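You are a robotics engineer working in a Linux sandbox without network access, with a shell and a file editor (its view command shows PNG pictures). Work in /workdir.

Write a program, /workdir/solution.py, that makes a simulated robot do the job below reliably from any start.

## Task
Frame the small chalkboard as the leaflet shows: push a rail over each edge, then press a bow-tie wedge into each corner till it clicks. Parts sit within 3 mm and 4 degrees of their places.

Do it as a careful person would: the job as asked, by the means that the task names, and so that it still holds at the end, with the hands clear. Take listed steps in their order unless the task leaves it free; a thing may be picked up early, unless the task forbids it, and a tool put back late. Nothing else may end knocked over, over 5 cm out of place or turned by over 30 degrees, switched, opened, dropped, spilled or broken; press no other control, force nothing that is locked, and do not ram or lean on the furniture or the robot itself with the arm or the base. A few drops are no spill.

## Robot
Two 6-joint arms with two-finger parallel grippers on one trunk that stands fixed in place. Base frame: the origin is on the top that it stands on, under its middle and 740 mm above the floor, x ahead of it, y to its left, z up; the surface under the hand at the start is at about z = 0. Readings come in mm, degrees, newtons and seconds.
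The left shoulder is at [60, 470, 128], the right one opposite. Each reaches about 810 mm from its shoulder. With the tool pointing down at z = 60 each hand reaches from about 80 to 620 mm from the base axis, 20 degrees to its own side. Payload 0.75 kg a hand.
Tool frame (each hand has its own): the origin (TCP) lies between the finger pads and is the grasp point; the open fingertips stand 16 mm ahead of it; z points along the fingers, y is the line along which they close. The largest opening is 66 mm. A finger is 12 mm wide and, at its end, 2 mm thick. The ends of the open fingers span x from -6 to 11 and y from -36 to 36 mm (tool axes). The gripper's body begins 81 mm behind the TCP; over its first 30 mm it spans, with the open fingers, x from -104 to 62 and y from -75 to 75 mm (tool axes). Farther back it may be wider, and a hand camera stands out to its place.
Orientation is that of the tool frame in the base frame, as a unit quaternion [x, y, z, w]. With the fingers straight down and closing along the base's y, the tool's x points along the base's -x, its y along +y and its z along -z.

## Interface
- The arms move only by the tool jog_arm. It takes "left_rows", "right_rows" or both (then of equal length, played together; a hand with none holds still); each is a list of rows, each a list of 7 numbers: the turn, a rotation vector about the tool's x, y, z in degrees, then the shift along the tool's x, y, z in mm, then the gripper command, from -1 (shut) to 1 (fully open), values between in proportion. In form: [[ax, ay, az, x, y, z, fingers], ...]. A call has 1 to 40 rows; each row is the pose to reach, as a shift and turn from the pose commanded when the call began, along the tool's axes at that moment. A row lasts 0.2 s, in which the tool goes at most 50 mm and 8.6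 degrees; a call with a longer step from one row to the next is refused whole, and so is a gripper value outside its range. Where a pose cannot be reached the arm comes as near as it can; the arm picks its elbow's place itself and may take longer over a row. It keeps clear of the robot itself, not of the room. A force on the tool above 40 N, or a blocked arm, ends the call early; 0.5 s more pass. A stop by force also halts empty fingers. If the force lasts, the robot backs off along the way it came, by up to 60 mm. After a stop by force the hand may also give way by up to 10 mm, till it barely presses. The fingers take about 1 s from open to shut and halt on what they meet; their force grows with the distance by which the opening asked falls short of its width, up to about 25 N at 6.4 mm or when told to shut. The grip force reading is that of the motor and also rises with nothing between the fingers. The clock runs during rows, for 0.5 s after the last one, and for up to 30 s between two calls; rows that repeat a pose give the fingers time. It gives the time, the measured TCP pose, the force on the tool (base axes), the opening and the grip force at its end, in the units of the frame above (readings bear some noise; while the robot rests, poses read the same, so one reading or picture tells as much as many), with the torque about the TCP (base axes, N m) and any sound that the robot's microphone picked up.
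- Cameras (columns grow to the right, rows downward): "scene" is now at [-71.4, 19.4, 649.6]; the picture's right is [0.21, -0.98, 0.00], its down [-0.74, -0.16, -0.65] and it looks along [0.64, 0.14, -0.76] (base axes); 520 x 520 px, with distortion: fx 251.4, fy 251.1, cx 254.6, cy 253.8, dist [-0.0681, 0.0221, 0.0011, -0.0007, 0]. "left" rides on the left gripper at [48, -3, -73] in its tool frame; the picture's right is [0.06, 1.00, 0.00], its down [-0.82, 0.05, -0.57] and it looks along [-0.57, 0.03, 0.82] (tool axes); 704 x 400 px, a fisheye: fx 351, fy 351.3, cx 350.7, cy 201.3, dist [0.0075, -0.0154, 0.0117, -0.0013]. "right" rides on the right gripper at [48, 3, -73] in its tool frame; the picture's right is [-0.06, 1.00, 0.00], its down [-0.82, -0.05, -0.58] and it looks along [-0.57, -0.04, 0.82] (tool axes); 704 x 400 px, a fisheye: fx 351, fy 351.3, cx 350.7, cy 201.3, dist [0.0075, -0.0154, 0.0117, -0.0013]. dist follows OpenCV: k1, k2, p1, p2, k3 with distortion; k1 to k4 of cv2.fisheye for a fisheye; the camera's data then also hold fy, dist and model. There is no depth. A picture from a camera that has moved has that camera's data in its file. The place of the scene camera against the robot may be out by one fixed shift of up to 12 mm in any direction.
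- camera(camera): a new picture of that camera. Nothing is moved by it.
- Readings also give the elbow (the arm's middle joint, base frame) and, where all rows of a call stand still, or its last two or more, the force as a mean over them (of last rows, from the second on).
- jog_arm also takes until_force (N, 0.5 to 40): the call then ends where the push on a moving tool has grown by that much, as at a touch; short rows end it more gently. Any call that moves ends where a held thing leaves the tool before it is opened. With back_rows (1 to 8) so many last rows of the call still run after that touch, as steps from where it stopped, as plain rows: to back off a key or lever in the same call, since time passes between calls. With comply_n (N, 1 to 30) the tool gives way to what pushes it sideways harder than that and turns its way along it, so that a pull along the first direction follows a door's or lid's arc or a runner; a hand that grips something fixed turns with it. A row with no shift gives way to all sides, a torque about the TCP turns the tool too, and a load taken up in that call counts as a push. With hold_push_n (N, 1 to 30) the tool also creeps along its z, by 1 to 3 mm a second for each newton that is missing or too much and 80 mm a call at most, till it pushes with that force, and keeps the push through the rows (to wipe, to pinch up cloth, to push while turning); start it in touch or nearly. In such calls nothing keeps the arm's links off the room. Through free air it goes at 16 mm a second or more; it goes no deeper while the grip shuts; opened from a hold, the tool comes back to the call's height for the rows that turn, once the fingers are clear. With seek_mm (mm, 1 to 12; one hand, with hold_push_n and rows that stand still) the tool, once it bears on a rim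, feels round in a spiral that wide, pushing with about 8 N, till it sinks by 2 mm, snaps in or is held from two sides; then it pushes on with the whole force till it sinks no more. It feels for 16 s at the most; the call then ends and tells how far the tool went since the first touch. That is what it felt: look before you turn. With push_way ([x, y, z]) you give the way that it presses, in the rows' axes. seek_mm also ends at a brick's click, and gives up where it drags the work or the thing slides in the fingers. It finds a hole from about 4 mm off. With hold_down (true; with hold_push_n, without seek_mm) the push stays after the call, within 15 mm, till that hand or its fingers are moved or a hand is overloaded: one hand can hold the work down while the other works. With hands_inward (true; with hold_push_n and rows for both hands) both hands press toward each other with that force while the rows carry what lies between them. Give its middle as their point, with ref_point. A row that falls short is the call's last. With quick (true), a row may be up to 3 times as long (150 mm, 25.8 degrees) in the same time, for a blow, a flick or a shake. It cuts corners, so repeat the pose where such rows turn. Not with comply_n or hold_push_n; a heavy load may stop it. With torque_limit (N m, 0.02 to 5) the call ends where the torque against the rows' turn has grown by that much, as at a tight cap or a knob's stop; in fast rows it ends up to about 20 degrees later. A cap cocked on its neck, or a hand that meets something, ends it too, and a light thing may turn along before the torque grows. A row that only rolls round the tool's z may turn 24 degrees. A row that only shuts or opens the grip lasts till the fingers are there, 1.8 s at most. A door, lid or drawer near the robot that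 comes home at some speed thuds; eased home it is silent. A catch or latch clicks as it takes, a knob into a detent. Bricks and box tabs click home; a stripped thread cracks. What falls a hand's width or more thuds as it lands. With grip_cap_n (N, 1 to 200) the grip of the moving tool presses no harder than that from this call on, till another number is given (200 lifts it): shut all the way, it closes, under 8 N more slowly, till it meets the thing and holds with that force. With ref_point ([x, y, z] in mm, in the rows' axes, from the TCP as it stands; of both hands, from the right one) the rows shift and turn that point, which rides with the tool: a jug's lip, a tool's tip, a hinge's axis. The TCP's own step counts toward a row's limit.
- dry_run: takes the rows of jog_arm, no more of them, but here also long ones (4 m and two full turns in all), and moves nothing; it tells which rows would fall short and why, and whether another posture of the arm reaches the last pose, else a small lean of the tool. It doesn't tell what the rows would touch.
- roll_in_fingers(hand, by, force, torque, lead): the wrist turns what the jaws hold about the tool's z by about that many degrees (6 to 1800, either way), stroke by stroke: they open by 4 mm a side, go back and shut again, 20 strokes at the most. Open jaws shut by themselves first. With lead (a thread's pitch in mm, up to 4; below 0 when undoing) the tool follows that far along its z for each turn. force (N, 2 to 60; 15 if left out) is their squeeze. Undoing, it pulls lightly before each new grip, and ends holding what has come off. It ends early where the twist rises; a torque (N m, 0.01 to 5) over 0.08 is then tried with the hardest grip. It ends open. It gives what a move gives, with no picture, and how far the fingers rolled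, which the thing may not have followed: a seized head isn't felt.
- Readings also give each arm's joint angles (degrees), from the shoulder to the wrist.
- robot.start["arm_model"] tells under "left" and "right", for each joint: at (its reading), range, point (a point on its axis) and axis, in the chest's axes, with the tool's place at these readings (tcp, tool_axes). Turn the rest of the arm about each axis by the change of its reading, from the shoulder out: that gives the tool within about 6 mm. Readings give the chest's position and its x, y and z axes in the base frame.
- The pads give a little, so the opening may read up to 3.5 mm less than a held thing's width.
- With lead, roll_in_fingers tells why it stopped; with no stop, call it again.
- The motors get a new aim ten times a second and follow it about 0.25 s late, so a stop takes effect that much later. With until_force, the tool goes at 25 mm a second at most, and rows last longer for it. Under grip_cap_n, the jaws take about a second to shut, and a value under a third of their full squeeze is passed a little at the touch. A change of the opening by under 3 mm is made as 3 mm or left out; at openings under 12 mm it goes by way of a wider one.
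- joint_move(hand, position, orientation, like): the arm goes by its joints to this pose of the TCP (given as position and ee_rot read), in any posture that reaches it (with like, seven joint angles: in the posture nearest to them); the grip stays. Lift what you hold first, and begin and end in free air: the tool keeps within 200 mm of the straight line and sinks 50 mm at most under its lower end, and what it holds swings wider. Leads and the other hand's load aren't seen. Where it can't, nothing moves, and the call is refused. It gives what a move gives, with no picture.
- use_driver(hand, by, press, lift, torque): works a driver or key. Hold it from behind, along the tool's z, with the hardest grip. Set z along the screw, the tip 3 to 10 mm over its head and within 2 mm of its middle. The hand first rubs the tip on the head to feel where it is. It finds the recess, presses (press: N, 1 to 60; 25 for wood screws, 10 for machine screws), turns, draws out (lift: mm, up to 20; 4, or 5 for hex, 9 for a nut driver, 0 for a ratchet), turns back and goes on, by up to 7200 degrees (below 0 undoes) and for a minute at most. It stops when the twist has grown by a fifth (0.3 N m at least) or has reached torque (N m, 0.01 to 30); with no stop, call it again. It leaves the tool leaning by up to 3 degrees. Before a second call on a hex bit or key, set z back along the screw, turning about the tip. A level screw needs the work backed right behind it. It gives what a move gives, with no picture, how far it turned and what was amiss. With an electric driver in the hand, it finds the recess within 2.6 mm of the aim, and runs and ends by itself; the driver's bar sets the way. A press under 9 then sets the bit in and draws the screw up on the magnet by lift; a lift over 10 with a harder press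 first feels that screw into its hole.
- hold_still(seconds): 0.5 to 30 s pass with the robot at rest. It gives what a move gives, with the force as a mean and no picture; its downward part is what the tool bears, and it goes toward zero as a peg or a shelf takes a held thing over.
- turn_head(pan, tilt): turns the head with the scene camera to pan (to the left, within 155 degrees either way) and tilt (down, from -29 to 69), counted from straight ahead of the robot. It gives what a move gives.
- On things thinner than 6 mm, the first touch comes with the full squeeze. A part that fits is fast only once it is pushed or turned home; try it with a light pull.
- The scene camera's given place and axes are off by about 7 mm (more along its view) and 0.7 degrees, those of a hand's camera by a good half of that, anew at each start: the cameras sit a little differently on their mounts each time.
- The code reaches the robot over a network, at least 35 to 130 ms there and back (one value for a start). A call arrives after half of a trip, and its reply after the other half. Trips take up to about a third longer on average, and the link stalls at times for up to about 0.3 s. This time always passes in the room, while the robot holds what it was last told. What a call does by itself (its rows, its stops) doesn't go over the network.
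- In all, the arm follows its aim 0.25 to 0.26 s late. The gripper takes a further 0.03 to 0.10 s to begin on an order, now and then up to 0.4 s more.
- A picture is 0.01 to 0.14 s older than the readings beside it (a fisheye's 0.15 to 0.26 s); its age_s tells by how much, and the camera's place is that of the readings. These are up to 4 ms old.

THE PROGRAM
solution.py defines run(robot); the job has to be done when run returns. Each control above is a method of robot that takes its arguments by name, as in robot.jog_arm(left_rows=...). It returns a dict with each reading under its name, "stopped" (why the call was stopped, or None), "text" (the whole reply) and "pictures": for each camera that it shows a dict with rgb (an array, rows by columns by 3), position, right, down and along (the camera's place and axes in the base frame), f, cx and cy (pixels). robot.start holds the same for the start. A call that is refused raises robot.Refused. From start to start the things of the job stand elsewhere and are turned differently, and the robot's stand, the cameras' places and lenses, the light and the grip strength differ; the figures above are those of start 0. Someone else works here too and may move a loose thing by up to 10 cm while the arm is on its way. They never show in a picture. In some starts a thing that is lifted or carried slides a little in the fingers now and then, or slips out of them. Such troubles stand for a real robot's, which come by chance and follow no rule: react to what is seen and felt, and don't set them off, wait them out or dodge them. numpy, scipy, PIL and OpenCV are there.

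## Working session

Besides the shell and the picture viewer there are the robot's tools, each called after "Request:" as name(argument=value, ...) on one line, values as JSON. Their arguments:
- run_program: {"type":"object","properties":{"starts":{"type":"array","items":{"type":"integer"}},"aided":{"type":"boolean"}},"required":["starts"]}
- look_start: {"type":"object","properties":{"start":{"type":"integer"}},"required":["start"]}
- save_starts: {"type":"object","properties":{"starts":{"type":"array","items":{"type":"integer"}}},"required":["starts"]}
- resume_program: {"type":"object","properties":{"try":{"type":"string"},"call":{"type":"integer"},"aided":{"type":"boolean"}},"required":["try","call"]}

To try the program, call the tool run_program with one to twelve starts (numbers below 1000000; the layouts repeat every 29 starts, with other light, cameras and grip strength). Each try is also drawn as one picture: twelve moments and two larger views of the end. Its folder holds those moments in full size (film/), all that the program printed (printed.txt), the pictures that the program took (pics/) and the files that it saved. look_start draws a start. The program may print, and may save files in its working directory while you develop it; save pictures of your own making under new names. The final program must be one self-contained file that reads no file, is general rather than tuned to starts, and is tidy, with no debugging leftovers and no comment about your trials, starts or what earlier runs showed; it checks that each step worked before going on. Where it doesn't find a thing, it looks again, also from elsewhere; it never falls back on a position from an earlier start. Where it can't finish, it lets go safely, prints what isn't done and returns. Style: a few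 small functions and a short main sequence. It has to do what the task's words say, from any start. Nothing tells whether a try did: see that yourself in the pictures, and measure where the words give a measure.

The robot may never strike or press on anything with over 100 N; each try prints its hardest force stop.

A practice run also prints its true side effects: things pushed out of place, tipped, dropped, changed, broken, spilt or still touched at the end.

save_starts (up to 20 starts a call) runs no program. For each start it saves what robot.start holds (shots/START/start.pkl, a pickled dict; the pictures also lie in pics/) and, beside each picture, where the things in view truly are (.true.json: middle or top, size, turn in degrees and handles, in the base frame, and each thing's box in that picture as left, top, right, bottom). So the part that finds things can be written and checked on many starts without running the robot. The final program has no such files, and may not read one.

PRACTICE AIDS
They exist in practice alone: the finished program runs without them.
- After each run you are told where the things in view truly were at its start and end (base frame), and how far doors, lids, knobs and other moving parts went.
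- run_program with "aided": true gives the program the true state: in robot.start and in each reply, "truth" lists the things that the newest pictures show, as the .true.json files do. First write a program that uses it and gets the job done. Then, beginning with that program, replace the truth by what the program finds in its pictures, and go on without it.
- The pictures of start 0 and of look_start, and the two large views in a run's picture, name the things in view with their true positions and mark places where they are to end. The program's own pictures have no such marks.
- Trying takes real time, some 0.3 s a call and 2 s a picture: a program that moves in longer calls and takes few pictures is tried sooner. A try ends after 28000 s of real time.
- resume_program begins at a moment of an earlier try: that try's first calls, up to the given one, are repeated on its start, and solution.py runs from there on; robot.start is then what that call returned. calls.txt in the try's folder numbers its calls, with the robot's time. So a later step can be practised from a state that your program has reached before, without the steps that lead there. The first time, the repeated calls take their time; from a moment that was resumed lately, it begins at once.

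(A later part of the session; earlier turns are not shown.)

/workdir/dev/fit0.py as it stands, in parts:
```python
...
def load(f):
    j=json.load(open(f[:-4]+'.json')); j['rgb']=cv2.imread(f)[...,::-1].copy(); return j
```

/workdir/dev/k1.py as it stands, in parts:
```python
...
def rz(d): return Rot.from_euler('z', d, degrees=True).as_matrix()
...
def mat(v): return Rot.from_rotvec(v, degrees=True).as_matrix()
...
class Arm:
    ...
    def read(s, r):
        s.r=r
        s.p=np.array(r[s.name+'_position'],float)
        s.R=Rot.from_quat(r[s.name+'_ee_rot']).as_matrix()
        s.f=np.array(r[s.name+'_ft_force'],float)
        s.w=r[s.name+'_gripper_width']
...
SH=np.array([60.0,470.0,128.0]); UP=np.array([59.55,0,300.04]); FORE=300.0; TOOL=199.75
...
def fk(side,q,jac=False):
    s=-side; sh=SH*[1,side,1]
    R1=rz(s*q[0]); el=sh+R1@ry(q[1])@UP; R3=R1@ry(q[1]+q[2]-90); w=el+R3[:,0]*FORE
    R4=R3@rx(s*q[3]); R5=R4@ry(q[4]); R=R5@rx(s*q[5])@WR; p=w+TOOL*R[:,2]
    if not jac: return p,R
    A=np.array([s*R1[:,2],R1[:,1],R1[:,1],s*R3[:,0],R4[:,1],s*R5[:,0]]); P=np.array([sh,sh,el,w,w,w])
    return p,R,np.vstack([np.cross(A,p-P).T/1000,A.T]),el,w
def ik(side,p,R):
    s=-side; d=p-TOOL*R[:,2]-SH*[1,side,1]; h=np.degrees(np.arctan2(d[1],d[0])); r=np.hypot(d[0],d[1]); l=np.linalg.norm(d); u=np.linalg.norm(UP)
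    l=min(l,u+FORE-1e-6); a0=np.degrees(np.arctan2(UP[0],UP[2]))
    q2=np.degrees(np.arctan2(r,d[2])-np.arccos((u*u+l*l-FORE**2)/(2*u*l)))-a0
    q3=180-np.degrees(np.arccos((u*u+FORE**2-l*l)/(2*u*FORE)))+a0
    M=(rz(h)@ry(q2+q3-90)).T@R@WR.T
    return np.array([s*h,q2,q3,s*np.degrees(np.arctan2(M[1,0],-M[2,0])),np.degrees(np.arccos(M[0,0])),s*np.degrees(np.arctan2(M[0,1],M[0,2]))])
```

Request:
run_program(starts=[0,1,4])

```text
start 0: the program ran to its end; ended at 225 s after 164 calls; force stops 0; side effects: none; picture: runs/006_start0/film.png
truly, at the start (base frame, mm): grooved frame rail middle [298.0, 423.0, 11.0], turned 96.0 degrees; grooved frame rail middle [296.0, -28.0, 11.0], turned 172.0 degrees; grooved frame rail middle [292.0, -134.0, 11.0], turned 3.0 degrees; grooved frame rail middle [245.0, 272.0, 11.0], turned -3.0 degrees; bow-tie wedge middle [491.0, 461.0, 7.0], turned 8.0 degrees; bow-tie wedge middle [444.0, 324.0, 7.0], turned 124.0 degrees; bow-tie wedge middle [229.0, -227.0, 7.0], turned -60.0 degrees; bow-tie wedge middle [399.0, -242.0, 7.0], turned -50.0 degrees; small lettered chalkboard middle [360.0, 125.0, 8.0], turned -90.0 degrees; frame leaflet middle [605.0, 202.0, 133.0], turned -93.0 degrees; pumpkin rib middle [300.0, -349.0, 67.0], turned 90.0 degrees; pumpkin rib middle [365.0, -349.0, 67.0], turned 90.0 degrees; pumpkin rib middle [430.0, -349.0, 67.0], turned 90.0 degrees; lantern roof middle [285.0, 672.0, 34.0], turned -88.0 degrees
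truly, at the end (base frame, mm): grooved frame rail middle [298.0, 423.0, 11.0], turned 96.0 degrees; grooved frame rail middle [296.0, -28.0, 11.0], turned 172.0 degrees; grooved frame rail middle [292.0, -134.0, 11.0], turned 3.0 degrees; grooved frame rail middle [245.0, 272.0, 11.0], turned -3.0 degrees; bow-tie wedge middle [456.0, 421.0, 7.0], turned 10.0 degrees; bow-tie wedge middle [444.0, 324.0, 7.0], turned 124.0 degrees; bow-tie wedge middle [229.0, -227.0, 7.0], turned -60.0 degrees; bow-tie wedge middle [399.0, -242.0, 7.0], turned -50.0 degrees; pumpkin rib middle [300.0, -349.0, 67.0], turned 90.0 degrees; pumpkin rib middle [365.0, -349.0, 67.0], turned 90.0 degrees; pumpkin rib middle [430.0, -349.0, 67.0], turned 90.0 degrees; slotted oak stand middle [365.0, -535.0, 64.0], turned -90.0 degrees; lantern roof middle [285.0, 672.0, 34.0], turned -88.0 degrees; small lettered chalkboard middle [360.0, 125.0, 8.0], turned -90.0 degrees; frame leaflet middle [605.0, 202.0, 133.0], turned -93.0 degrees; pumpkin leaflet middle [619.0, -535.0, 133.0], turned -90.0 degrees
  83.2] err [ 0.9 -3.  -9.4] rot [-1.  0.  0.] f [-4.7 -9.9 -1.8] w 66.0 stop None t 189.4 []
right cmd [221.8  27.2  98.6] err [  1.8  -2.7 -24.9] rot [-2.7  1.2  0.2] f [ 3.1  9.8 -0.4] w 66.0 stop None t 191.0 []
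right cmd [196.9  36.9  75. ] err [ 1.4 -3.6 -7.4] rot [-0.9  0.   0.1] f [-2.1 -8.4 -1.2] w 66.0 stop None t 192.2 []
right cmd [221.8  27.2  98.6] err [ -1.7  -2.1 -23.7] rot [-2.6  1.1 -0.3] f [ 3.3  9.  -0.5] w 66.0 stop None t 193.5 []
right cmd [ 442.5 -161.2  101.2] err [-3.7 -1.8 -6.1] rot [-0.6  0.8 -0.2] f [-5.  -4.8 -1.6] w 66.0 stop None t 196.1 []
right cmd [ 454.3 -184.   122.3] err [ -2.7  -0.9 -18.4] rot [-1.3  2.4  0.2] f [6.5 5.5 1. ] w 66.0 stop None t 197.2 []
right cmd [ 442.5 -161.2  101.2] err [-1.8 -4.5 -4.7] rot [-0.5  0.6  0.1] f [-6.7 -5.  -2.1] w 66.0 stop None t 198.2 []
right cmd [236.2  10.1 103.2] err [-1.3 -4.7 -5.8] rot [-0.9  0.8  0.3] f [-2.2 -7.8 -1.1] w 66.0 stop None t 200.7 []
right cmd [212.3  21.2  80.3] err [ 0.7 -5.5 -6.6] rot [-0.9  0.3 -0.1] f [-1.7 -7.5 -0.5] w 66.0 stop None t 201.7 []
right cmd [236.2  10.1 103.2] err [ -1.9  -3.  -23.6] rot [-2.4  1.1  0. ] f [ 3.1  9.8 -0.3] w 66.0 stop None t 202.8 []
right cmd [ 169.4 -140.6  117.6] err [ 2.2 -1.6 -9.4] rot [-1.9  0.4 -0.2] f [ 2.9  5.7 -0.1] w 66.0 stop None t 204.6 []
right cmd [ 185.2 -155.1  128.2] err [-1.1 -0.7 -8.9] rot [-1.5  0.6 -0. ] f [1.5 5.  0.4] w 66.0 stop None t 205.7 []
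right cmd [ 169.4 -140.6  117.6] err [ 1.3 -3.9 -3.4] rot [-0.7  0.   0.1] f [-1.1 -4.4 -1.6] w 66.0 stop None t 206.7 []
right cmd [ 200. -100.   90.] err [-1.5 -4.1 -3.4] rot [-0.7 -0.   0.6] f [-1.7 -4.5 -0.4] w 66.0 stop None t 208.0 []
right cmd [ 200. -100.   90.] err [-0.9 -2.9 -3.8] rot [-0.7  0.1  0.4] f [-1.7 -4.7 -1.9] w 66.0 stop None t 210.0 []
right cmd [ 200. -100.   90.] err [-0.6 -2.6 -3.7] rot [-0.8  0.1  0.1] f [-2.6 -2.3 -0.3] w 50.1 stop None t 212.4 []
right cmd [ 200. -100.   90.] err [ 0.  -2.6 -3.5] rot [-0.7  0.2  0.2] f [-1.6 -3.1  0.3] w 33.0 stop None t 214.8 []
right cmd [ 200. -100.   90.] err [ 0.2 -2.7 -3.6] rot [-0.7  0.1  0.2] f [-0.2 -1.9  0.3] w 17.1 stop None t 217.2 []
right cmd [ 200. -100.   90.] err [ 0.3 -2.5 -3.6] rot [-0.7  0.1  0.2] f [-0.3 -3.9 -0.7] w 0.0 stop None t 219.6 []
right cmd [ 200. -100.   90.] err [ 0.1 -2.5 -3.5] rot [-0.8  0.1  0.2] f [-1.1 -3.4  0.3] w 66.0 stop None t 222.5 []
right cmd [ 330. -300.  250.] err [ -0.6   0.3 -14.4] rot [-1.   1.9  0.1] f [ 0.2 -0.5 -3. ] w 66.0 stop None t 225.1 []

start 1: the program ran to its end; ended at 213 s after 164 calls; force stops 0; side effects: none; picture: runs/006_start1/film.png
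truly, at the start (base frame, mm): grooved frame rail middle [368.0, 389.0, 11.0], turned 2.0 degrees; grooved frame rail middle [349.0, -31.0, 11.0], turned 23.0 degrees; grooved frame rail middle [522.0, -236.0, 11.0], turned -177.0 degrees; grooved frame rail middle [314.0, 313.0, 11.0], turned -170.0 degrees; bow-tie wedge middle [388.0, 475.0, 7.0], turned 108.0 degrees; bow-tie wedge middle [588.0, 485.0, 7.0], turned 20.0 degrees; bow-tie wedge middle [183.0, -221.0, 7.0], turned 93.0 degrees; bow-tie wedge middle [370.0, -202.0, 7.0], turned -111.0 degrees; small lettered chalkboard middle [360.0, 125.0, 8.0], turned -90.0 degrees; frame leaflet middle [609.0, 154.0, 133.0], turned -91.0 degrees; pumpkin rib middle [365.0, -349.0, 67.0], turned 90.0 degrees; pumpkin rib middle [300.0, -349.0, 67.0], turned 90.0 degrees; pumpkin rib middle [430.0, -349.0, 67.0], turned 90.0 degrees
truly, at the end (base frame, mm): grooved frame rail middle [368.0, 389.0, 11.0], turned 2.0 degrees; grooved frame rail middle [349.0, -31.0, 11.0], turned 23.0 degrees; grooved frame rail middle [522.0, -236.0, 11.0], turned -177.0 degrees; grooved frame rail middle [314.0, 313.0, 11.0], turned -170.0 degrees; bow-tie wedge middle [388.0, 475.0, 7.0], turned 108.0 degrees; bow-tie wedge middle [588.0, 485.0, 7.0], turned 20.0 degrees; bow-tie wedge middle [183.0, -221.0, 7.0], turned 93.0 degrees; bow-tie wedge middle [370.0, -202.0, 7.0], turned -111.0 degrees; pumpkin rib middle [365.0, -349.0, 67.0], turned 90.0 degrees; pumpkin rib middle [300.0, -349.0, 67.0], turned 90.0 degrees; pumpkin rib middle [430.0, -349.0, 67.0], turned 90.0 degrees; slotted oak stand middle [365.0, -535.0, 64.0], turned -90.0 degrees; lantern roof middle [285.0, 672.0, 34.0], turned -88.0 degrees;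 small lettered chalkboard middle [360.0, 125.0, 8.0], turned -90.0 degrees; pumpkin leaflet middle [619.0, -535.0, 133.0], turned -90.0 degrees; grooved corner post middle [310.0, 800.0, 70.0], turned 0.0 degrees
] err [ 1.3 -3.4 -8.2] rot [-0.9  0.3  0.3] f [ -4.  -10.2  -1.7] w 65.9 stop None t 178.9 []
right cmd [221.8  27.2  98.6] err [  3.3  -2.7 -26. ] rot [-2.6  1.3  0.2] f [3.  9.5 0.1] w 65.9 stop None t 180.5 []
right cmd [196.9  36.9  75. ] err [-0.2 -4.8 -8.9] rot [-1.1  0.2  0.1] f [-2.5 -8.7 -1.5] w 65.9 stop None t 181.7 []
right cmd [221.8  27.2  98.6] err [ -2.4  -2.7 -24.9] rot [-2.7  1.2 -0.2] f [ 3.2 10.1  0.2] w 65.9 stop None t 182.8 []
right cmd [ 442.5 -161.2  101.2] err [-1.5 -1.8 -7.7] rot [-0.6  0.7 -0.1] f [-6.9 -5.5 -1.1] w 65.9 stop None t 185.4 []
right cmd [ 454.3 -184.   122.3] err [ -0.7   0.2 -21.6] rot [-1.3  2.2 -0.2] f [6.4 5.8 0.4] w 65.9 stop None t 186.4 []
right cmd [ 442.5 -161.2  101.2] err [-0.4 -4.5 -5.9] rot [-0.5  0.3  0.3] f [-6.1 -4.7 -1. ] w 65.9 stop None t 187.4 []
right cmd [236.2  10.1 103.2] err [-1.3 -4.6 -4.9] rot [-0.8  0.6  0. ] f [-2.2 -8.  -1.7] w 65.9 stop None t 189.7 []
right cmd [212.3  21.2  80.3] err [-2.5 -5.4 -6.4] rot [-0.9  0.1  0.2] f [-2.9 -9.4 -1.2] w 65.9 stop None t 190.7 []
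right cmd [236.2  10.1 103.2] err [ -4.4  -3.5 -24.6] rot [-2.6  0.9 -0.2] f [2.9 8.8 0.2] w 65.9 stop None t 191.7 []
right cmd [ 169.4 -140.6  117.6] err [  2.7  -0.8 -10.1] rot [-1.9  0.4 -0.6] f [ 1.5  5.7 -0.1] w 65.9 stop None t 193.4 []
right cmd [ 185.2 -155.1  128.2] err [ -0.9  -0.7 -11.3] rot [-1.7  0.7 -0.2] f [2.5 6.  0.4] w 65.9 stop None t 194.4 []
right cmd [ 169.4 -140.6  117.6] err [ 1.3 -3.7 -4.7] rot [-0.7  0.1  0.1] f [-1.5 -5.3 -2. ] w 65.9 stop None t 195.3 []
right cmd [ 200. -100.   90.] err [ 0.  -4.1 -6.6] rot [-0.7 -0.   0.8] f [-2.2 -5.1 -1.5] w 65.9 stop None t 196.5 []
right cmd [ 200. -100.   90.] err [ 0.7 -3.1 -6.7] rot [-0.7  0.1  0.6] f [-2.5 -3.9 -0.6] w 65.9 stop None t 198.5 []
right cmd [ 200. -100.   90.] err [ 1.  -2.7 -6.4] rot [-0.7  0.3  0.2] f [-1.5 -4.3 -0.9] w 50.0 stop None t 200.7 []
right cmd [ 200. -100.   90.] err [ 1.1 -2.9 -6.4] rot [-0.7  0.3  0.2] f [-1.1 -2.7 -0.6] w 33.1 stop None t 203.0 []
right cmd [ 200. -100.   90.] err [ 1.4 -2.8 -6.3] rot [-0.7  0.2  0.2] f [-0.9 -2.4 -0.2] w 16.0 stop None t 205.2 []
right cmd [ 200. -100.   90.] err [ 1.4 -2.8 -6.5] rot [-0.8  0.2  0.2] f [-1.1 -1.4  1. ] w 0.0 stop None t 207.4 []
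right cmd [ 200. -100.   90.] err [ 1.5 -2.8 -6.5] rot [-0.8  0.1  0.2] f [-1.1 -2.1  0. ] w 65.5 stop None t 210.2 []
right cmd [ 330. -300.  250.] err [  1.6   5.2 -10.7] rot [-0.9  1.9  0. ] f [ 0.   0.2 -3.2] w 65.5 stop None t 212.7 []

start 4: the program ran to its end; ended at 213 s after 164 calls; force stops 0; side effects: none; picture: runs/006_start4/film.png
truly, at the start (base frame, mm): grooved frame rail middle [431.0, 413.0, 11.0], turned 163.0 degrees; grooved frame rail middle [362.0, -36.0, 11.0], turned -9.0 degrees; grooved frame rail middle [372.0, -115.0, 11.0], turned -5.0 degrees; grooved frame rail middle [346.0, 277.0, 11.0], turned -164.0 degrees; bow-tie wedge middle [278.0, 420.0, 7.0], turned 173.0 degrees; bow-tie wedge middle [336.0, 510.0, 7.0], turned 1.0 degrees; bow-tie wedge middle [399.0, -222.0, 7.0], turned 59.0 degrees; bow-tie wedge middle [174.0, -145.0, 7.0], turned 5.0 degrees; small lettered chalkboard middle [360.0, 125.0, 8.0], turned -90.0 degrees; frame leaflet middle [600.0, 25.0, 133.0], turned -89.0 degrees; pumpkin rib middle [300.0, -349.0, 67.0], turned 90.0 degrees; pumpkin rib middle [365.0, -349.0, 67.0], turned 90.0 degrees; pumpkin rib middle [430.0, -349.0, 67.0], turned 90.0 degrees
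truly, at the end (base frame, mm): grooved frame rail middle [431.0, 413.0, 11.0], turned 163.0 degrees; grooved frame rail middle [362.0, -36.0, 11.0], turned -9.0 degrees; grooved frame rail middle [372.0, -115.0, 11.0], turned -5.0 degrees; grooved frame rail middle [346.0, 277.0, 11.0], turned -164.0 degrees; bow-tie wedge middle [278.0, 420.0, 7.0], turned 173.0 degrees; bow-tie wedge middle [336.0, 510.0, 7.0], turned 1.0 degrees; bow-tie wedge middle [399.0, -222.0, 7.0], turned 59.0 degrees; bow-tie wedge middle [174.0, -145.0, 7.0], turned 5.0 degrees; pumpkin rib middle [365.0, -349.0, 67.0], turned 90.0 degrees; pumpkin rib middle [300.0, -349.0, 67.0], turned 90.0 degrees; pumpkin rib middle [430.0, -349.0, 67.0], turned 90.0 degrees; slotted oak stand middle [365.0, -535.0, 64.0], turned -90.0 degrees; lantern roof middle [285.0, 672.0, 34.0], turned -88.0 degrees; small lettered chalkboard middle [360.0, 125.0, 8.0], turned -90.0 degrees; pumpkin leaflet middle [619.0, -535.0, 133.0], turned -90.0 degrees; grooved corner post middle [310.0, 800.0, 70.0], turned 0.0 degrees
rr [ 0.7 -3.1 -9.6] rot [-0.9  0.3  0. ] f [ -4.8 -10.5  -1.1] w 66.0 stop None t 178.3 []
right cmd [221.8  27.2  98.6] err [ -0.3  -1.7 -24.1] rot [-2.5  1.2  0.2] f [3.4 9.7 0.7] w 66.0 stop None t 179.9 []
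right cmd [196.9  36.9  75. ] err [ 1.6 -3.1 -7.4] rot [-0.9  0.  -0. ] f [-2.2 -9.1 -1.1] w 66.0 stop None t 181.1 []
right cmd [221.8  27.2  98.6] err [ -1.   -2.8 -26.2] rot [-2.8  0.8  0.2] f [ 1.8  7.8 -0.3] w 66.0 stop None t 182.2 []
right cmd [ 442.5 -161.2  101.2] err [-2.5  1.  -8.7] rot [-0.6  0.7 -0.1] f [-5.3 -4.3 -1.3] w 66.0 stop None t 184.8 []
right cmd [ 454.3 -184.   122.3] err [ -1.4   1.  -21.9] rot [-1.6  2.2 -0.1] f [7.3 5.9 0.4] w 66.0 stop None t 185.8 []
right cmd [ 442.5 -161.2  101.2] err [-1.  -4.7 -4.6] rot [-0.7  0.6  0.2] f [-6.5 -6.   0.1] w 66.0 stop None t 186.8 []
right cmd [236.2  10.1 103.2] err [ 1.5 -5.3 -5.2] rot [-0.9  0.4 -0.1] f [-2.4 -7.4 -1.3] w 66.0 stop None t 189.1 []
right cmd [212.3  21.2  80.3] err [ 2.9 -5.2 -5.4] rot [-0.9  0.1 -0.1] f [-2.1 -7.8 -0.8] w 66.0 stop None t 190.1 []
right cmd [236.2  10.1 103.2] err [ -1.2  -2.7 -23.3] rot [-2.4  1.   0.1] f [ 2.7  9.  -0.2] w 66.0 stop None t 191.1 []
right cmd [ 169.4 -140.6  117.6] err [ -1.1  -1.5 -12.5] rot [-1.8  0.5 -0.4] f [ 0.9  3.3 -1.6] w 66.0 stop None t 193.1 []
right cmd [ 185.2 -155.1  128.2] err [ -3.    0.5 -10.9] rot [-2.   0.6 -0.1] f [2.6 5.8 0.2] w 66.0 stop None t 194.0 []
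right cmd [ 169.4 -140.6  117.6] err [-1.3 -3.2 -3.9] rot [-0.6  0.2  0.2] f [-1.5 -6.1 -1.2] w 66.0 stop None t 195.0 []
right cmd [ 200. -100.   90.] err [-2.3 -3.3 -4.4] rot [-0.6  0.1  0.6] f [-2.3 -4.9 -0.4] w 66.0 stop None t 196.2 []
right cmd [ 200. -100.   90.] err [-2.  -2.7 -4.9] rot [-0.7  0.3  0.3] f [-2.2 -4.2 -0.4] w 66.0 stop None t 198.1 []
right cmd [ 200. -100.   90.] err [-1.7 -2.3 -5. ] rot [-0.7  0.3 -0.1] f [-1.3 -5.   0.4] w 49.9 stop None t 200.4 []
right cmd [ 200. -100.   90.] err [-1.4 -2.2 -4.9] rot [-0.7  0.2 -0.1] f [-1.  -3.  -0.4] w 33.1 stop None t 202.8 []
right cmd [ 200. -100.   90.] err [-1.3 -2.1 -4.9] rot [-0.7  0.2 -0.1] f [-2.1 -2.4  0.4] w 17.0 stop None t 205.1 []
right cmd [ 200. -100.   90.] err [-1.1 -1.9 -4.9] rot [-0.7  0.2  0.1] f [-0.5 -2.3 -0.4] w 0.0 stop None t 207.3 []
right cmd [ 200. -100.   90.] err [-1.  -1.9 -5. ] rot [-0.8  0.1  0.1] f [-1.2 -1.3  0.9] w 66.0 stop None t 210.2 []
right cmd [ 330. -300.  250.] err [  3.7   1.  -14.8] rot [-0.9  2.1 -0.1] f [ 0.8  0.4 -4. ] w 66.0 stop None t 212.6 []
```

```bash
cd /workdir/dev; cat > t7.py <<'E'
from k1 import *
import matplotlib; matplotlib.use('Agg'); import matplotlib.pyplot as plt
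np.set_printoptions(suppress=True,linewidth=190,precision=2)
fig,ax=plt.subplots(6,3,figsize=(16,13))
for s,mk in ((0,'o'),(1,'x'),(4,'+')):
  MOV,st=pickle.load(open(f'../runs/006_start{s}/mov.pkl','rb'))
  for n,side,col in (('left',1,0),('right',-1,1)):
    D=[];pq=None
    for a,tag,cp,cR,r in MOV:
        if a!=n: continue
        qc=ik(side,cp,cR); q=ik(side,np.array(r[n+'_position']),Rot.from_quat(r[n+'_ee_rot']).as_matrix())
        p,R,J,el,w=fk(side,q,True)
        tau=J.T@np.r_[r[n+'_ft_force'],r[n+'_moment']]
        if pq is not None: D.append(np.r_[q-qc,qc-pq,tau,np.hypot(*(w-SH*[1,side,1])[:2]),np.hypot(*(w-el)[:2])])
        pq=qc
    D=np.array(D)
    for j in range(6):
        k=abs(D[:,6+j])>1.5
        x=D[:,18] if j==1 else np.arange(len(D))
        ax[j,col].scatter(x[k],D[k,j],c=np.where(D[k,6+j]>0,'r','b'),marker=mk,s=14)
        ax[j,2].scatter(D[:,j],D[:,12+j],c='gm'[col],marker=mk,s=8)
plt.tight_layout(); plt.savefig('m1.png',dpi=85)
E
python3 t7.py
```

```text
Traceback (most recent call last):
  File "/workdir/dev/t7.py", line 2, in <module>
    import matplotlib; matplotlib.use('Agg'); import matplotlib.pyplot as plt
    ^^^^^^^^^^^^^^^^^
ModuleNotFoundError: No module named 'matplotlib'
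```

View /workdir/dev/m1.png

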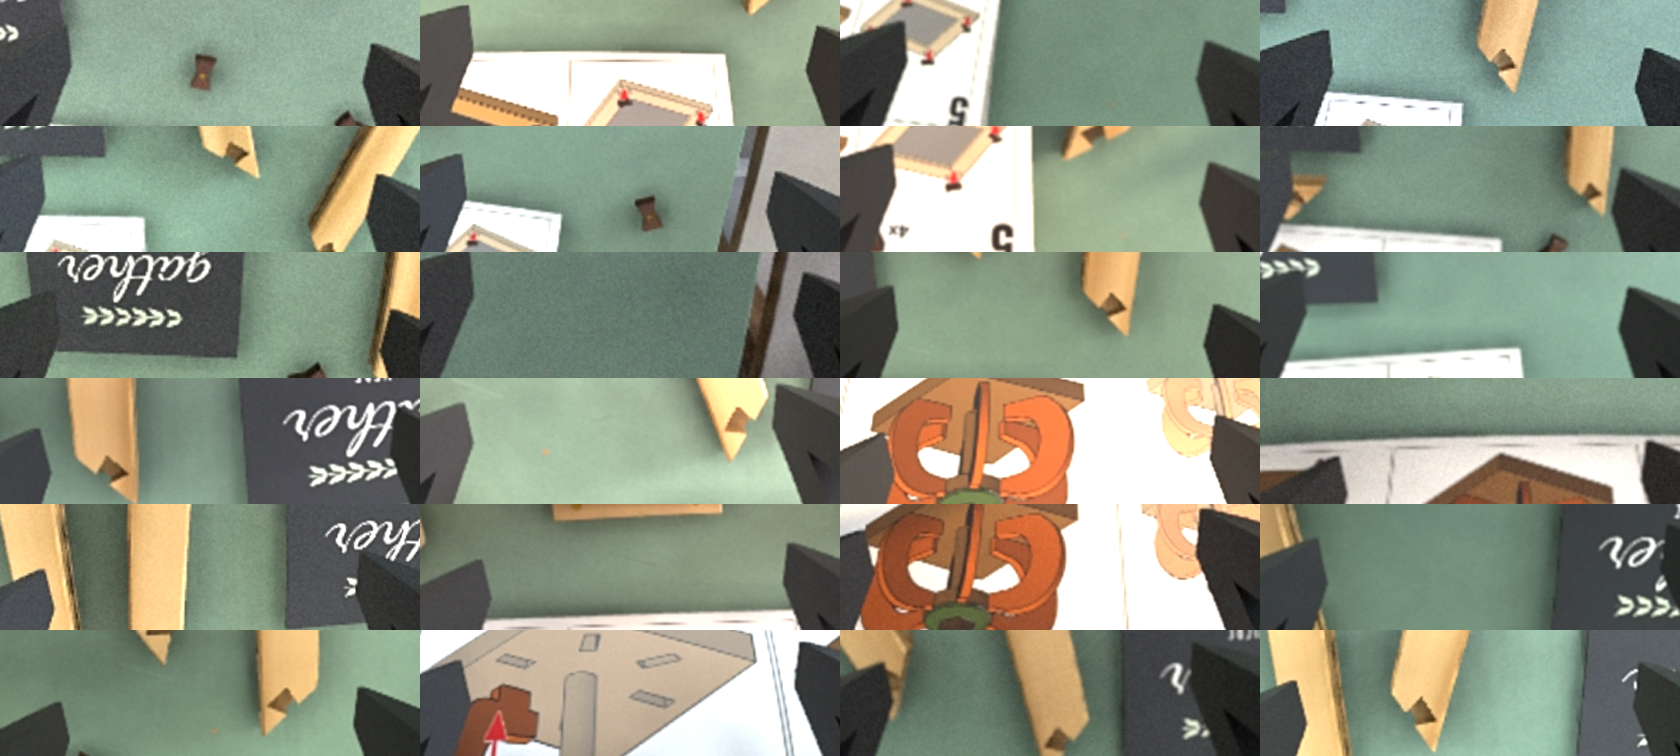

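```bash
cd /workdir/dev; cat > t7.py <<'E'
from k1 import *
np.set_printoptions(suppress=True,linewidth=190,precision=2)
for j in range(6):
 print('joint',j)
 for s in (0,1,4):
  MOV,st=pickle.load(open(f'../runs/006_start{s}/mov.pkl','rb'))
  for n,side,col in (('left',1,0),('right',-1,1)):
    D=[];pq=None
    for a,tag,cp,cR,r in MOV:
        if a!=n: continue
        qc=ik(side,cp,cR); q=ik(side,np.array(r[n+'_position']),Rot.from_quat(r[n+'_ee_rot']).as_matrix())
        p,R,J,el,w=fk(side,q,True)
        tau=J.T@np.r_[r[n+'_ft_force'],r[n+'_moment']]
        if pq is not None: D.append(np.r_[q-qc,qc-pq,tau,np.hypot(*(w-SH*[1,side,1])[:2])/500,np.hypot(*(w-el)[:2])/300])
        pq=qc
    D=np.array(D); k=abs(D[:,6+j])>1.5; D=D[k]
    d=np.sign(D[:,6+j]); x=D[:,18 if j==1 else 19]-1
    A=np.c_[d*0+1,-d,x,-d*x] if j in(1,2) else np.c_[d*0+1,-d]
    b=np.linalg.lstsq(A,D[:,j],rcond=None)[0]; b2=np.linalg.lstsq(A,D[:,12+j],rcond=None)[0]
    print('  ',s,n[0],'off',b,'sd %.2f'%(D[:,j]-A@b).std(),' tau',b2,'sd %.2f'%(D[:,12+j]-A@b2).std(),'K %.3f'%(b2[1]/b[1]))
E
python3 t7.py
```

```text
joint 0
   0 l off [1.08 0.09] sd 2.22  tau [0.03 0.1 ] sd 0.19 K 1.126
   0 r off [-0.03  0.16] sd 0.13  tau [-0.01  0.09] sd 0.22 K 0.524
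   1 l off [ 1.23 -0.01] sd 2.91  tau [0.02 0.09] sd 0.15 K -11.632
   1 r off [-0.02  0.15] sd 0.21  tau [0.   0.06] sd 0.23 K 0.421
   4 l off [ 1.33 -0.06] sd 2.75  tau [0.04 0.09] sd 0.17 K -1.665
   4 r off [-0.02  0.16] sd 0.16  tau [0.05 0.11] sd 0.21 K 0.705
joint 1
   0 l off [0.83 1.63 2.53 0.82] sd 2.17  tau [ 0.31 -0.33  0.41 -0.26] sd 0.23 K -0.201
   0 r off [1.27 1.14 1.35 0.93] sd 0.40  tau [ 0.33 -0.49  0.54 -1.12] sd 0.36 K -0.430
   1 l off [-0.34  1.63  1.87  0.94] sd 2.74  tau [ 0.27 -0.52  0.38 -0.5 ] sd 0.28 K -0.316
   1 r off [1.15 1.15 0.42 0.91] sd 0.36  tau [ 0.39 -0.52  0.7  -1.31] sd 0.40 K -0.454
   4 l off [-0.01  1.66  1.96  0.87] sd 2.47  tau [ 0.22 -0.39  0.29 -0.34] sd 0.27 K -0.236
   4 r off [1.31 1.16 1.3  0.53] sd 0.37  tau [ 0.29 -0.43  0.15 -1.57] sd 0.40 K -0.369
joint 2
   0 l off [ 0.22  1.8  26.55 12.79] sd 2.40  tau [ 0.49  1.64  4.17 -1.93] sd 0.62 K 0.908
   0 r off [0.49 0.59 1.09 1.89] sd 0.41  tau [0.1  2.12 0.68 3.56] sd 0.62 K 3.596
   1 l off [ 0.77  2.31 32.06 17.99] sd 3.39  tau [ 0.43  1.67  2.67 -2.83] sd 0.67 K 0.720
   1 r off [0.81 0.65 5.38 3.17] sd 0.52  tau [0.15 2.22 0.44 5.04] sd 0.68 K 3.394
   4 l off [ 0.75  2.34 34.9  17.86] sd 2.90  tau [ 0.63  1.65  6.77 -1.91] sd 0.70 K 0.704
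   4 r off [ 0.41  0.54 -0.24  1.87] sd 0.40  tau [ 0.02  2.13 -1.26  4.98] sd 0.61 K 3.952
joint 3
   0 l off [-0.15  0.3 ] sd 1.01  tau [-0.    0.13] sd 0.11 K 0.430
   0 r off [-0.01  0.17] sd 0.13  tau [-0.02  0.08] sd 0.10 K 0.483
   1 l off [-0.31  0.37] sd 0.87  tau [0.01 0.1 ] sd 0.14 K 0.258
   1 r off [0.   0.18] sd 0.15  tau [-0.01  0.09] sd 0.11 K 0.474
   4 l off [-0.28  0.37] sd 0.90  tau [0.01 0.08] sd 0.14 K 0.230
   4 r off [-0.01  0.14] sd 0.11  tau [0.01 0.09] sd 0.09 K 0.614
joint 4
   0 l off [4.74 0.39] sd 1.80  tau [-0.02 -0.8 ] sd 0.58 K -2.019
   0 r off [-0.01  0.27] sd 0.29  tau [-0.03 -1.18] sd 0.69 K -4.460
   1 l off [5.05 0.39] sd 2.17  tau [ 0.04 -0.8 ] sd 0.58 K -2.058
   1 r off [-0.11  0.3 ] sd 0.37  tau [-0.01 -1.18] sd 0.70 K -3.963
   4 l off [5.06 0.44] sd 2.03  tau [-0.02 -0.81] sd 0.55 K -1.815
   4 r off [-0.03  0.24] sd 0.28  tau [-0.03 -1.17] sd 0.72 K -4.907
joint 5
   0 l off [-4.45 -0.06] sd 2.43  tau [0.   0.02] sd 0.02 K -0.348
   0 r off [-0.06  0.2 ] sd 0.22  tau [0.   0.02] sd 0.02 K 0.100
   1 l off [-5.91 -0.24] sd 3.17  tau [-0.    0.02] sd 0.02 K -0.101
   1 r off [-0.04  0.23] sd 0.28  tau [0.   0.02] sd 0.02 K 0.094
   4 l off [-5.45 -0.27] sd 3.03  tau [-0.    0.02] sd 0.02 K -0.066
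   4 r off [-0.01  0.16] sd 0.22  tau [0.   0.02] sd 0.02 K 0.101
```

```bash
cd /workdir/dev; cat > t8.py <<'E'
from k1 import *
np.set_printoptions(suppress=True,linewidth=190,precision=2)
MOV,st=pickle.load(open(f'../runs/006_start0/mov.pkl','rb'))
seen=0
for i,(n,tag,cp,cR,r) in enumerate(MOV):
    side=1 if n=='left' else -1
    qc=ik(side,cp,cR); q=ik(side,np.array(r[n+'_position']),Rot.from_quat(r[n+'_ee_rot']).as_matrix())
    ex=[l for l in r['text'].split('\n') if not l.startswith(('left_','right_','chest','head','time_s','left joints','right joints'))]
    if i<26 or ex: print(i,n[0],cp.round(0),qc.round(0),q-qc,r['stopped'],ex)
E
python3 t8.py | cut -c1-420
```

```text
0 r [ 300. -300.  250.] [ 35. -12.  99.  -0.  93.  35.] [ 0.19  1.41  0.84 -0.06  0.04  0.07] None []
1 l [300. 400. 250.] [ 16. -21. 107.  -0.  94.  16.] [-0.01  1.33 -0.14  0.13  0.09 -0.12] None []
2 l [175. 403. 220.] [ 30. -44. 127.  -0.  97.  37.] [-0.87  1.16 -0.41 -0.04 -0.17 -0.85] None []
3 l [176. 410. 122.] [ 29. -45. 147.  -1.  76.  35.] [-0.46  0.19 -0.43  0.01  0.6  -0.44] None []
4 l [175. 396. 128.] [ 31. -41. 143.   1.  79.  38.] [-0.33 -0.45  0.53 -0.24  0.12 -0.48] None []
5 l [176. 410. 122.] [ 29. -45. 147.  -1.  76.  35.] [-0.15  0.73 -0.3   0.11  0.55  0.08] None []
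6 l [178. 352.  82.] [ 44. -29. 146.   1.  64.  66.] [ -5.5   -8.4    0.47  -1.54   6.14 -12.21] None ["left hand out of reach, approached as far as the arm can: row 2 (row 2: the arm would meet the robot's body; short by 7.0 mm and 2.0 degrees)"]
7 l [182. 366.  79.] [ 42. -33. 150.  -1.  62.  63.] [-3.54 -3.82 -2.67  0.86  8.29 -9.73] None ["left hand out of reach, approached as far as the arm can: row 1 (row 1: the arm would meet the robot's body; short by 13.0 mm and 4.0 degrees)"]
8 l [178. 352.  82.] [ 44. -29. 146.   1.  64.  66.] [-2.38 -4.19 -1.09  0.08  7.54 -8.12] None []
9 l [189.  51. 119.] [73. 17. 89. -1. 73. 82.] [ 3.42 -3.47  3.26  1.96  2.4  -3.  ] None []
10 l [168.  39. 101.] [75. 21. 86.  1. 75. 84.] [ 3.4  -3.98  4.07  1.71  1.98 -2.94] None []
11 l [189.  51. 119.] [73. 17. 89. -1. 73. 82.] [ 3.53 -1.32  2.32  1.95  2.94 -2.78] None []
12 l [324. 434. 124.] [  7. -12. 124.   1.  70.  -1.] [ 1.59  1.12 -3.77 -0.82  5.43 -3.87] None []
13 l [317. 451. 128.] [  5. -17. 127.  -1.  68.  -4.] [ 1.51  3.   -5.   -0.63  5.84 -4.27] None []
14 l [324. 434. 124.] [  7. -12. 124.   1.  70.  -1.] [ 1.31  0.59 -3.26 -1.09  5.11 -4.07] None []
15 l [280. 193. 129.] [ 52.   1. 108.  -1.  69.  36.] [ 2.01 -2.32  0.76  1.15  4.49 -4.37] None []
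16 l [269. 174. 117.] [ 54.   5. 105.   1.  71.  38.] [ 2.1  -2.59  1.3   0.93  3.95 -3.93] None []
17 l [280. 193. 129.] [ 52.   1. 108.  -1.  69.  36.] [ 2.16 -0.59  0.11  1.21  4.15 -4.12] None []
18 l [180. 148.  73.] [ 69.   6. 114.   1.  62.  66.] [ 2.77 -4.27  1.71  1.04  4.23 -3.43] None []
19 l [196. 162.  85.] [ 67.   1. 117.  -1.  60.  64.] [ 2.65 -2.16  1.26  1.81  4.48 -3.97] None []
20 l [180. 148.  73.] [ 69.   6. 114.   1.  62.  66.] [ 2.52 -4.33  2.88  1.4   3.51 -3.87] None []
21 l [304.  92.  85.] [58. 21. 89. -1. 68. 62.] [ 3.15 -3.07  2.96  1.44  2.44 -3.04] None []
22 l [286.  75.  66.] [60. 25. 86.  1. 71. 65.] [ 3.11 -3.17  3.27  0.97  2.55 -3.2 ] None []
23 l [304.  92.  85.] [58. 21. 89. -1. 68. 62.] [ 3.25 -0.34  1.39  1.53  3.43 -2.97] None []
24 l [261. 321.  80.] [ 36. -11. 132.   1.  61.  62.] [ 0.56 -0.69 -1.24  0.07  5.12 -5.15] None []
25 l [264. 338.  84.] [ 34. -16. 136.  -1.  58.  60.] [-0.03 -0.41 -1.72  0.43  5.7  -6.09] None []
```

```bash
cd /workdir/dev; cat > t9.py <<'E'
from k1 import *
from scipy.optimize import least_squares
np.set_printoptions(suppress=True,linewidth=190,precision=2)
for s in (0,1,4):
  MOV,st=pickle.load(open(f'../runs/006_start{s}/mov.pkl','rb'))
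  for n,side,i0 in (('left',1,8),('right',-1,0)):
    M=[(cp,cR,ik(side,np.array(r[n+'_position']),Rot.from_quat(r[n+'_ee_rot']).as_matrix()),r) for a,tag,cp,cR,r in MOV if a==n]
    bad=[i for i,m in enumerate(M) if 'out of reach' in m[3]['text']]
    M=M[(max(bad)+1 if bad else 0):]
    Q=np.array([m[2] for m in M]); G=[]
    for q in Q:
        p,R,J,el,w=fk(side,q,True); sh=SH*[1,side,1]; u=rz(-side*q[0])[:,0]
        G.append([(el-sh)@u,(w-el)@u,(p-w)@u])
    G=np.array(G)/300
    def f(x,show=False):
        E=mat(x[3:]); c=np.array([300,0,100.]); QC=np.array([ik(side,E@(m[0]-c)+c+x[:3],E@m[1]) for m in M]); O=(Q-QC)[1:]; d=np.diff(QC,axis=0); g=G[1:]; out=[]
        for j in range(6):
            k=abs(np.diff(np.array([ik(side,m[0],m[1]) for m in M]),axis=0)[:,j])>1.9 if not hasattr(f,'k%d'%j) else getattr(f,'k%d'%j); setattr(f,'k%d'%j,k)
            sg=np.sign(d[k,j]); A=np.c_[g[k,0],g[k,1],-sg,-sg*g[k,0]] if j==1 else np.c_[g[k,1],-sg] if j==2 else np.c_[-sg]
            b=np.linalg.lstsq(A,O[k,j],rcond=None)[0]; r=O[k,j]-A@b; out.append(r)
            if show: print('    j',j,b,'sd %.2f'%r.std(),k.sum())
        return np.concatenate(out)
    r=least_squares(f,np.zeros(6)); print(s,n,bad,'E',r.x); f(r.x,True)
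E
python3 t9.py
```

```text
0 left [5, 6] E [-41.97   1.67  10.32   0.94   1.99  -5.85]
    j 0 [0.18] sd 0.22 62
    j 1 [1.27 0.6  0.85 0.58] sd 0.31 61
    j 2 [0.46 0.45] sd 0.26 62
    j 3 [0.12] sd 0.13 62
    j 4 [0.2] sd 0.31 59
    j 5 [0.22] sd 0.30 59
0 right [] E [ 0.52  0.33  0.47  0.08 -0.06  0.01]
    j 0 [0.16] sd 0.14 67
    j 1 [0.85 0.68 0.7  0.64] sd 0.40 67
    j 2 [0.59 0.52] sd 0.41 69
    j 3 [0.17] sd 0.13 67
    j 4 [0.27] sd 0.29 66
    j 5 [0.2] sd 0.22 66
1 left [5, 6] E [-54.63   4.88  14.55   0.97   1.5   -7.61]
    j 0 [0.22] sd 0.25 62
    j 1 [0.99 0.67 0.69 0.75] sd 0.35 61
    j 2 [0.51 0.5 ] sd 0.36 62
    j 3 [0.12] sd 0.12 62
    j 4 [0.19] sd 0.28 59
    j 5 [0.22] sd 0.30 59
1 right [] E [-0.84 -1.77 -1.59 -0.19  0.12 -0.04]
    j 0 [0.16] sd 0.21 67
    j 1 [0.48 1.07 0.78 0.49] sd 0.36 67
    j 2 [0.06 0.51] sd 0.49 69
    j 3 [0.19] sd 0.15 67
    j 4 [0.27] sd 0.35 66
    j 5 [0.22] sd 0.28 66
4 left [5, 6] E [-51.57   3.18  14.1    0.92   1.64  -7.14]
    j 0 [0.12] sd 0.27 62
    j 1 [0.85 0.8  0.77 0.68] sd 0.39 61
    j 2 [0.39 0.57] sd 0.38 62
    j 3 [0.14] sd 0.13 62
    j 4 [0.25] sd 0.27 59
    j 5 [0.13] sd 0.31 59
4 right [] E [-0.06 -0.57 -0.01 -0.04 -0.    0.  ]
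    j 0 [0.16] sd 0.16 67
    j 1 [0.8  0.87 0.92 0.33] sd 0.37 67
    j 2 [0.32 0.44] sd 0.39 69
    j 3 [0.14] sd 0.11 67
    j 4 [0.23] sd 0.27 66
    j 5 [0.17] sd 0.22 66
```

```bash
cd /workdir/dev; cat > t8.py <<'E'
from k1 import *
np.set_printoptions(suppress=True,linewidth=190,precision=2)
for s in (4,):
  MOV,st=pickle.load(open(f'../runs/006_start{s}/mov.pkl','rb'))
  pq=None;M=[m for m in MOV if m[0]=='right']
  for i,(n,tag,cp,cR,r) in enumerate(M):
    side=-1
    qc=ik(side,cp,cR); q=ik(side,np.array(r[n+'_position']),Rot.from_quat(r[n+'_ee_rot']).as_matrix())
    if i>44: print(i,qc[:3].round(0),(qc-pq).round(0),q-qc,r['right_ft_force'],r['right_moment'],r['time_s'])
    pq=qc
E
python3 t8.py | cut -c1-220
```

```text
45 [79. 37. 57.] [ 2.  4. -3.  2.  2.  2.] [-0.28 -0.32  1.81 -0.08 -0.64 -0.44] [-1.0, -9.4, -1.0] [0.12, -0.1, 0.0] 164.9
46 [77. 33. 60.] [-2. -4.  3. -2. -2. -2.] [ 0.13  2.64  0.05  0.11  0.33 -0.03] [2.1, 10.1, 1.0] [-0.13, 0.1, 0.0] 166.1
47 [74. 22. 87.] [ -3. -11.  27.   2. -12. -20.] [-0.02  2.13  0.5  -0.17 -0.28 -0.09] [1.4, 7.6, -0.6] [-0.12, 0.0, 0.0] 167.5
48 [72. 18. 90.] [-2. -4.  3. -2. -2. -2.] [ 0.08  2.09  0.41  0.07  0.07 -0.01] [1.7, 6.3, -0.4] [-0.12, 0.1, -0.05] 168.4
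49 [74. 22. 87.] [ 2.  4. -3.  2.  2.  2.] [-0.16  0.21  0.68 -0.16 -0.08 -0.22] [-1.9, -5.6, -0.6] [0.14, -0.07, -0.01] 169.4
50 [43. 10. 98.] [-30. -12.  11.  -2.  -3. -39.] [-0.03  2.21  0.05  0.21  0.04  0.07] [2.2, 2.5, -1.8] [0.05, -0.02, -0.02] 171.6
51 [45. 14. 95.] [ 2.  4. -3.  2.  2.  2.] [-0.19  0.23  0.51 -0.17  0.01 -0.02] [-4.0, -3.9, -1.7] [0.08, -0.14, 0.04] 172.6
52 [43. 10. 98.] [-2. -4.  3. -2. -2. -2.] [ 0.08  2.5  -0.3   0.21  0.11  0.29] [4.5, 4.7, -0.3] [-0.07, 0.12, -0.02] 173.5
53 [67. 50. 39.] [ 23.  40. -59.   2.  23.  23.] [-0.31  0.49  1.16 -0.11 -0.74 -0.35] [-4.5, -10.9, -2.2] [0.09, -0.09, 0.02] 176.0
54 [65. 45. 43.] [-2. -4.  3. -2. -2. -2.] [-0.12  3.26 -0.05  0.29  0.05  0.12] [5.4, 12.8, 0.8] [-0.15, 0.09, -0.01] 177.2
55 [67. 50. 39.] [ 2.  4. -3.  2.  2.  2.] [-0.16  0.19  1.5  -0.1  -0.78 -0.2 ] [-4.8, -10.5, -1.1] [0.1, -0.08, 0.02] 178.3
56 [72. 35. 64.] [  6. -15.  24.  -2. -13.  29.] [-0.16  2.75 -0.18  0.35  0.15 -0.43] [3.4, 9.7, 0.7] [-0.12, 0.1, -0.02] 179.9
57 [74. 39. 60.] [ 2.  4. -3.  2.  2.  2.] [-0.17  0.41  0.71 -0.21 -0.27 -0.1 ] [-2.2, -9.1, -1.1] [0.08, -0.05, 0.02] 181.1
58 [72. 35. 64.] [-2. -4.  3. -2. -2. -2.] [ 0.02  2.7   0.33 -0.03 -0.13 -0.17] [1.8, 7.8, -0.3] [-0.11, 0.12, -0.04] 182.2
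59 [38. 30. 70.] [-34.  -4.   7.   2.   1. -42.] [ 0.27  0.77  0.41 -0.01 -0.29  0.33] [-5.3, -4.3, -1.3] [0.1, -0.09, -0.03] 184.8
60 [36. 26. 74.] [-2. -4.  3. -2. -2. -2.] [ 0.2   2.72 -0.24 -0.01  0.23  0.31] [7.3, 5.9, 0.4] [-0.01, 0.13, -0.01] 185.8
61 [38. 30. 70.] [ 2.  4. -3.  2.  2.  2.] [-0.28  0.09  0.77 -0.21  0.05 -0.41] [-6.5, -6.0, 0.1] [0.03, -0.14, 0.03] 186.8
62 [70. 32. 67.] [32.  2. -3. -2. -2. 31.] [-0.4   0.01  0.97  0.08  0.05 -0.33] [-2.4, -7.4, -1.3] [0.01, 0.01, 0.0] 189.1
63 [72. 36. 64.] [ 2.  4. -3.  2.  2.  2.] [-0.43  0.03  1.02 -0.16 -0.15 -0.34] [-2.1, -7.8, -0.8] [0.11, -0.08, 0.0] 190.1
64 [70. 32. 67.] [-2. -4.  3. -2. -2. -2.] [-0.03  2.32  0.51  0.14 -0.24 -0.18] [2.7, 9.0, -0.2] [-0.16, 0.09, -0.05] 191.1
65 [ 71.   3. 108.] [  1. -29.  41.   2.  -8. -26.] [ 0.11  1.73  0.43 -0.04 -0.3   0.5 ] [0.9, 3.3, -1.6] [0.06, -0.04, 0.0] 193.1
66 [ 69.  -2. 112.] [-2. -4.  3. -2. -2. -2.] [ 0.58  1.96 -0.13 -0.14  0.32  0.68] [2.6, 5.8, 0.2] [-0.11, 0.09, -0.04] 194.0
67 [ 71.   3. 108.] [ 2.  4. -3.  2.  2.  2.] [ 0.05  0.02  0.79 -0.04 -0.23 -0.11] [-1.5, -6.1, -1.2] [0.13, -0.06, 0.03] 195.0
68 [65. 15. 98.] [ -6.  12. -10.   8.   1.   8.] [ 0.21  0.07  0.82 -0.21 -0.22 -0.38] [-2.3, -4.9, -0.4] [0.07, -0.09, 0.0] 196.2
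69 [65. 15. 98.] [0. 0. 0. 0. 0. 0.] [ 0.1   0.28  0.65  0.01 -0.16 -0.22] [-2.2, -4.2, -0.4] [0.08, -0.06, -0.01] 198.1
70 [65. 15. 98.] [0. 0. 0. 0. 0. 0.] [ 0.08  0.35  0.56  0.02 -0.16  0.1 ] [-1.3, -5.0, 0.4] [0.03, 0.03, -0.05] 200.4
71 [65. 15. 98.] [0. 0. 0. 0. 0. 0.] [ 0.09  0.35  0.53 -0.09 -0.19  0.16] [-1.0, -3.0, -0.4] [0.1, -0.05, -0.03] 202.8
72 [65. 15. 98.] [0. 0. 0. 0. 0. 0.] [ 0.09  0.37  0.5  -0.09 -0.18  0.15] [-2.1, -2.4, 0.4] [0.02, 0.02, -0.03] 205.1
73 [65. 15. 98.] [0. 0. 0. 0. 0. 0.] [ 0.08  0.42  0.42 -0.1  -0.14  0.03] [-0.5, -2.3, -0.4] [0.1, -0.02, -0.03] 207.3
74 [65. 15. 98.] [0. 0. 0. 0. 0. 0.] [ 0.14  0.47  0.36 -0.25 -0.09  0.16] [-1.2, -1.3, 0.9] [-0.01, 0.04, 0.04] 210.2
75 [32. -8. 94.] [-33. -22.  -4. -10.  22. -29.] [-0.39  2.07  0.62  0.31 -0.45 -0.27] [0.8, 0.4, -4.0] [0.14, -0.08, 0.01] 212.6
```

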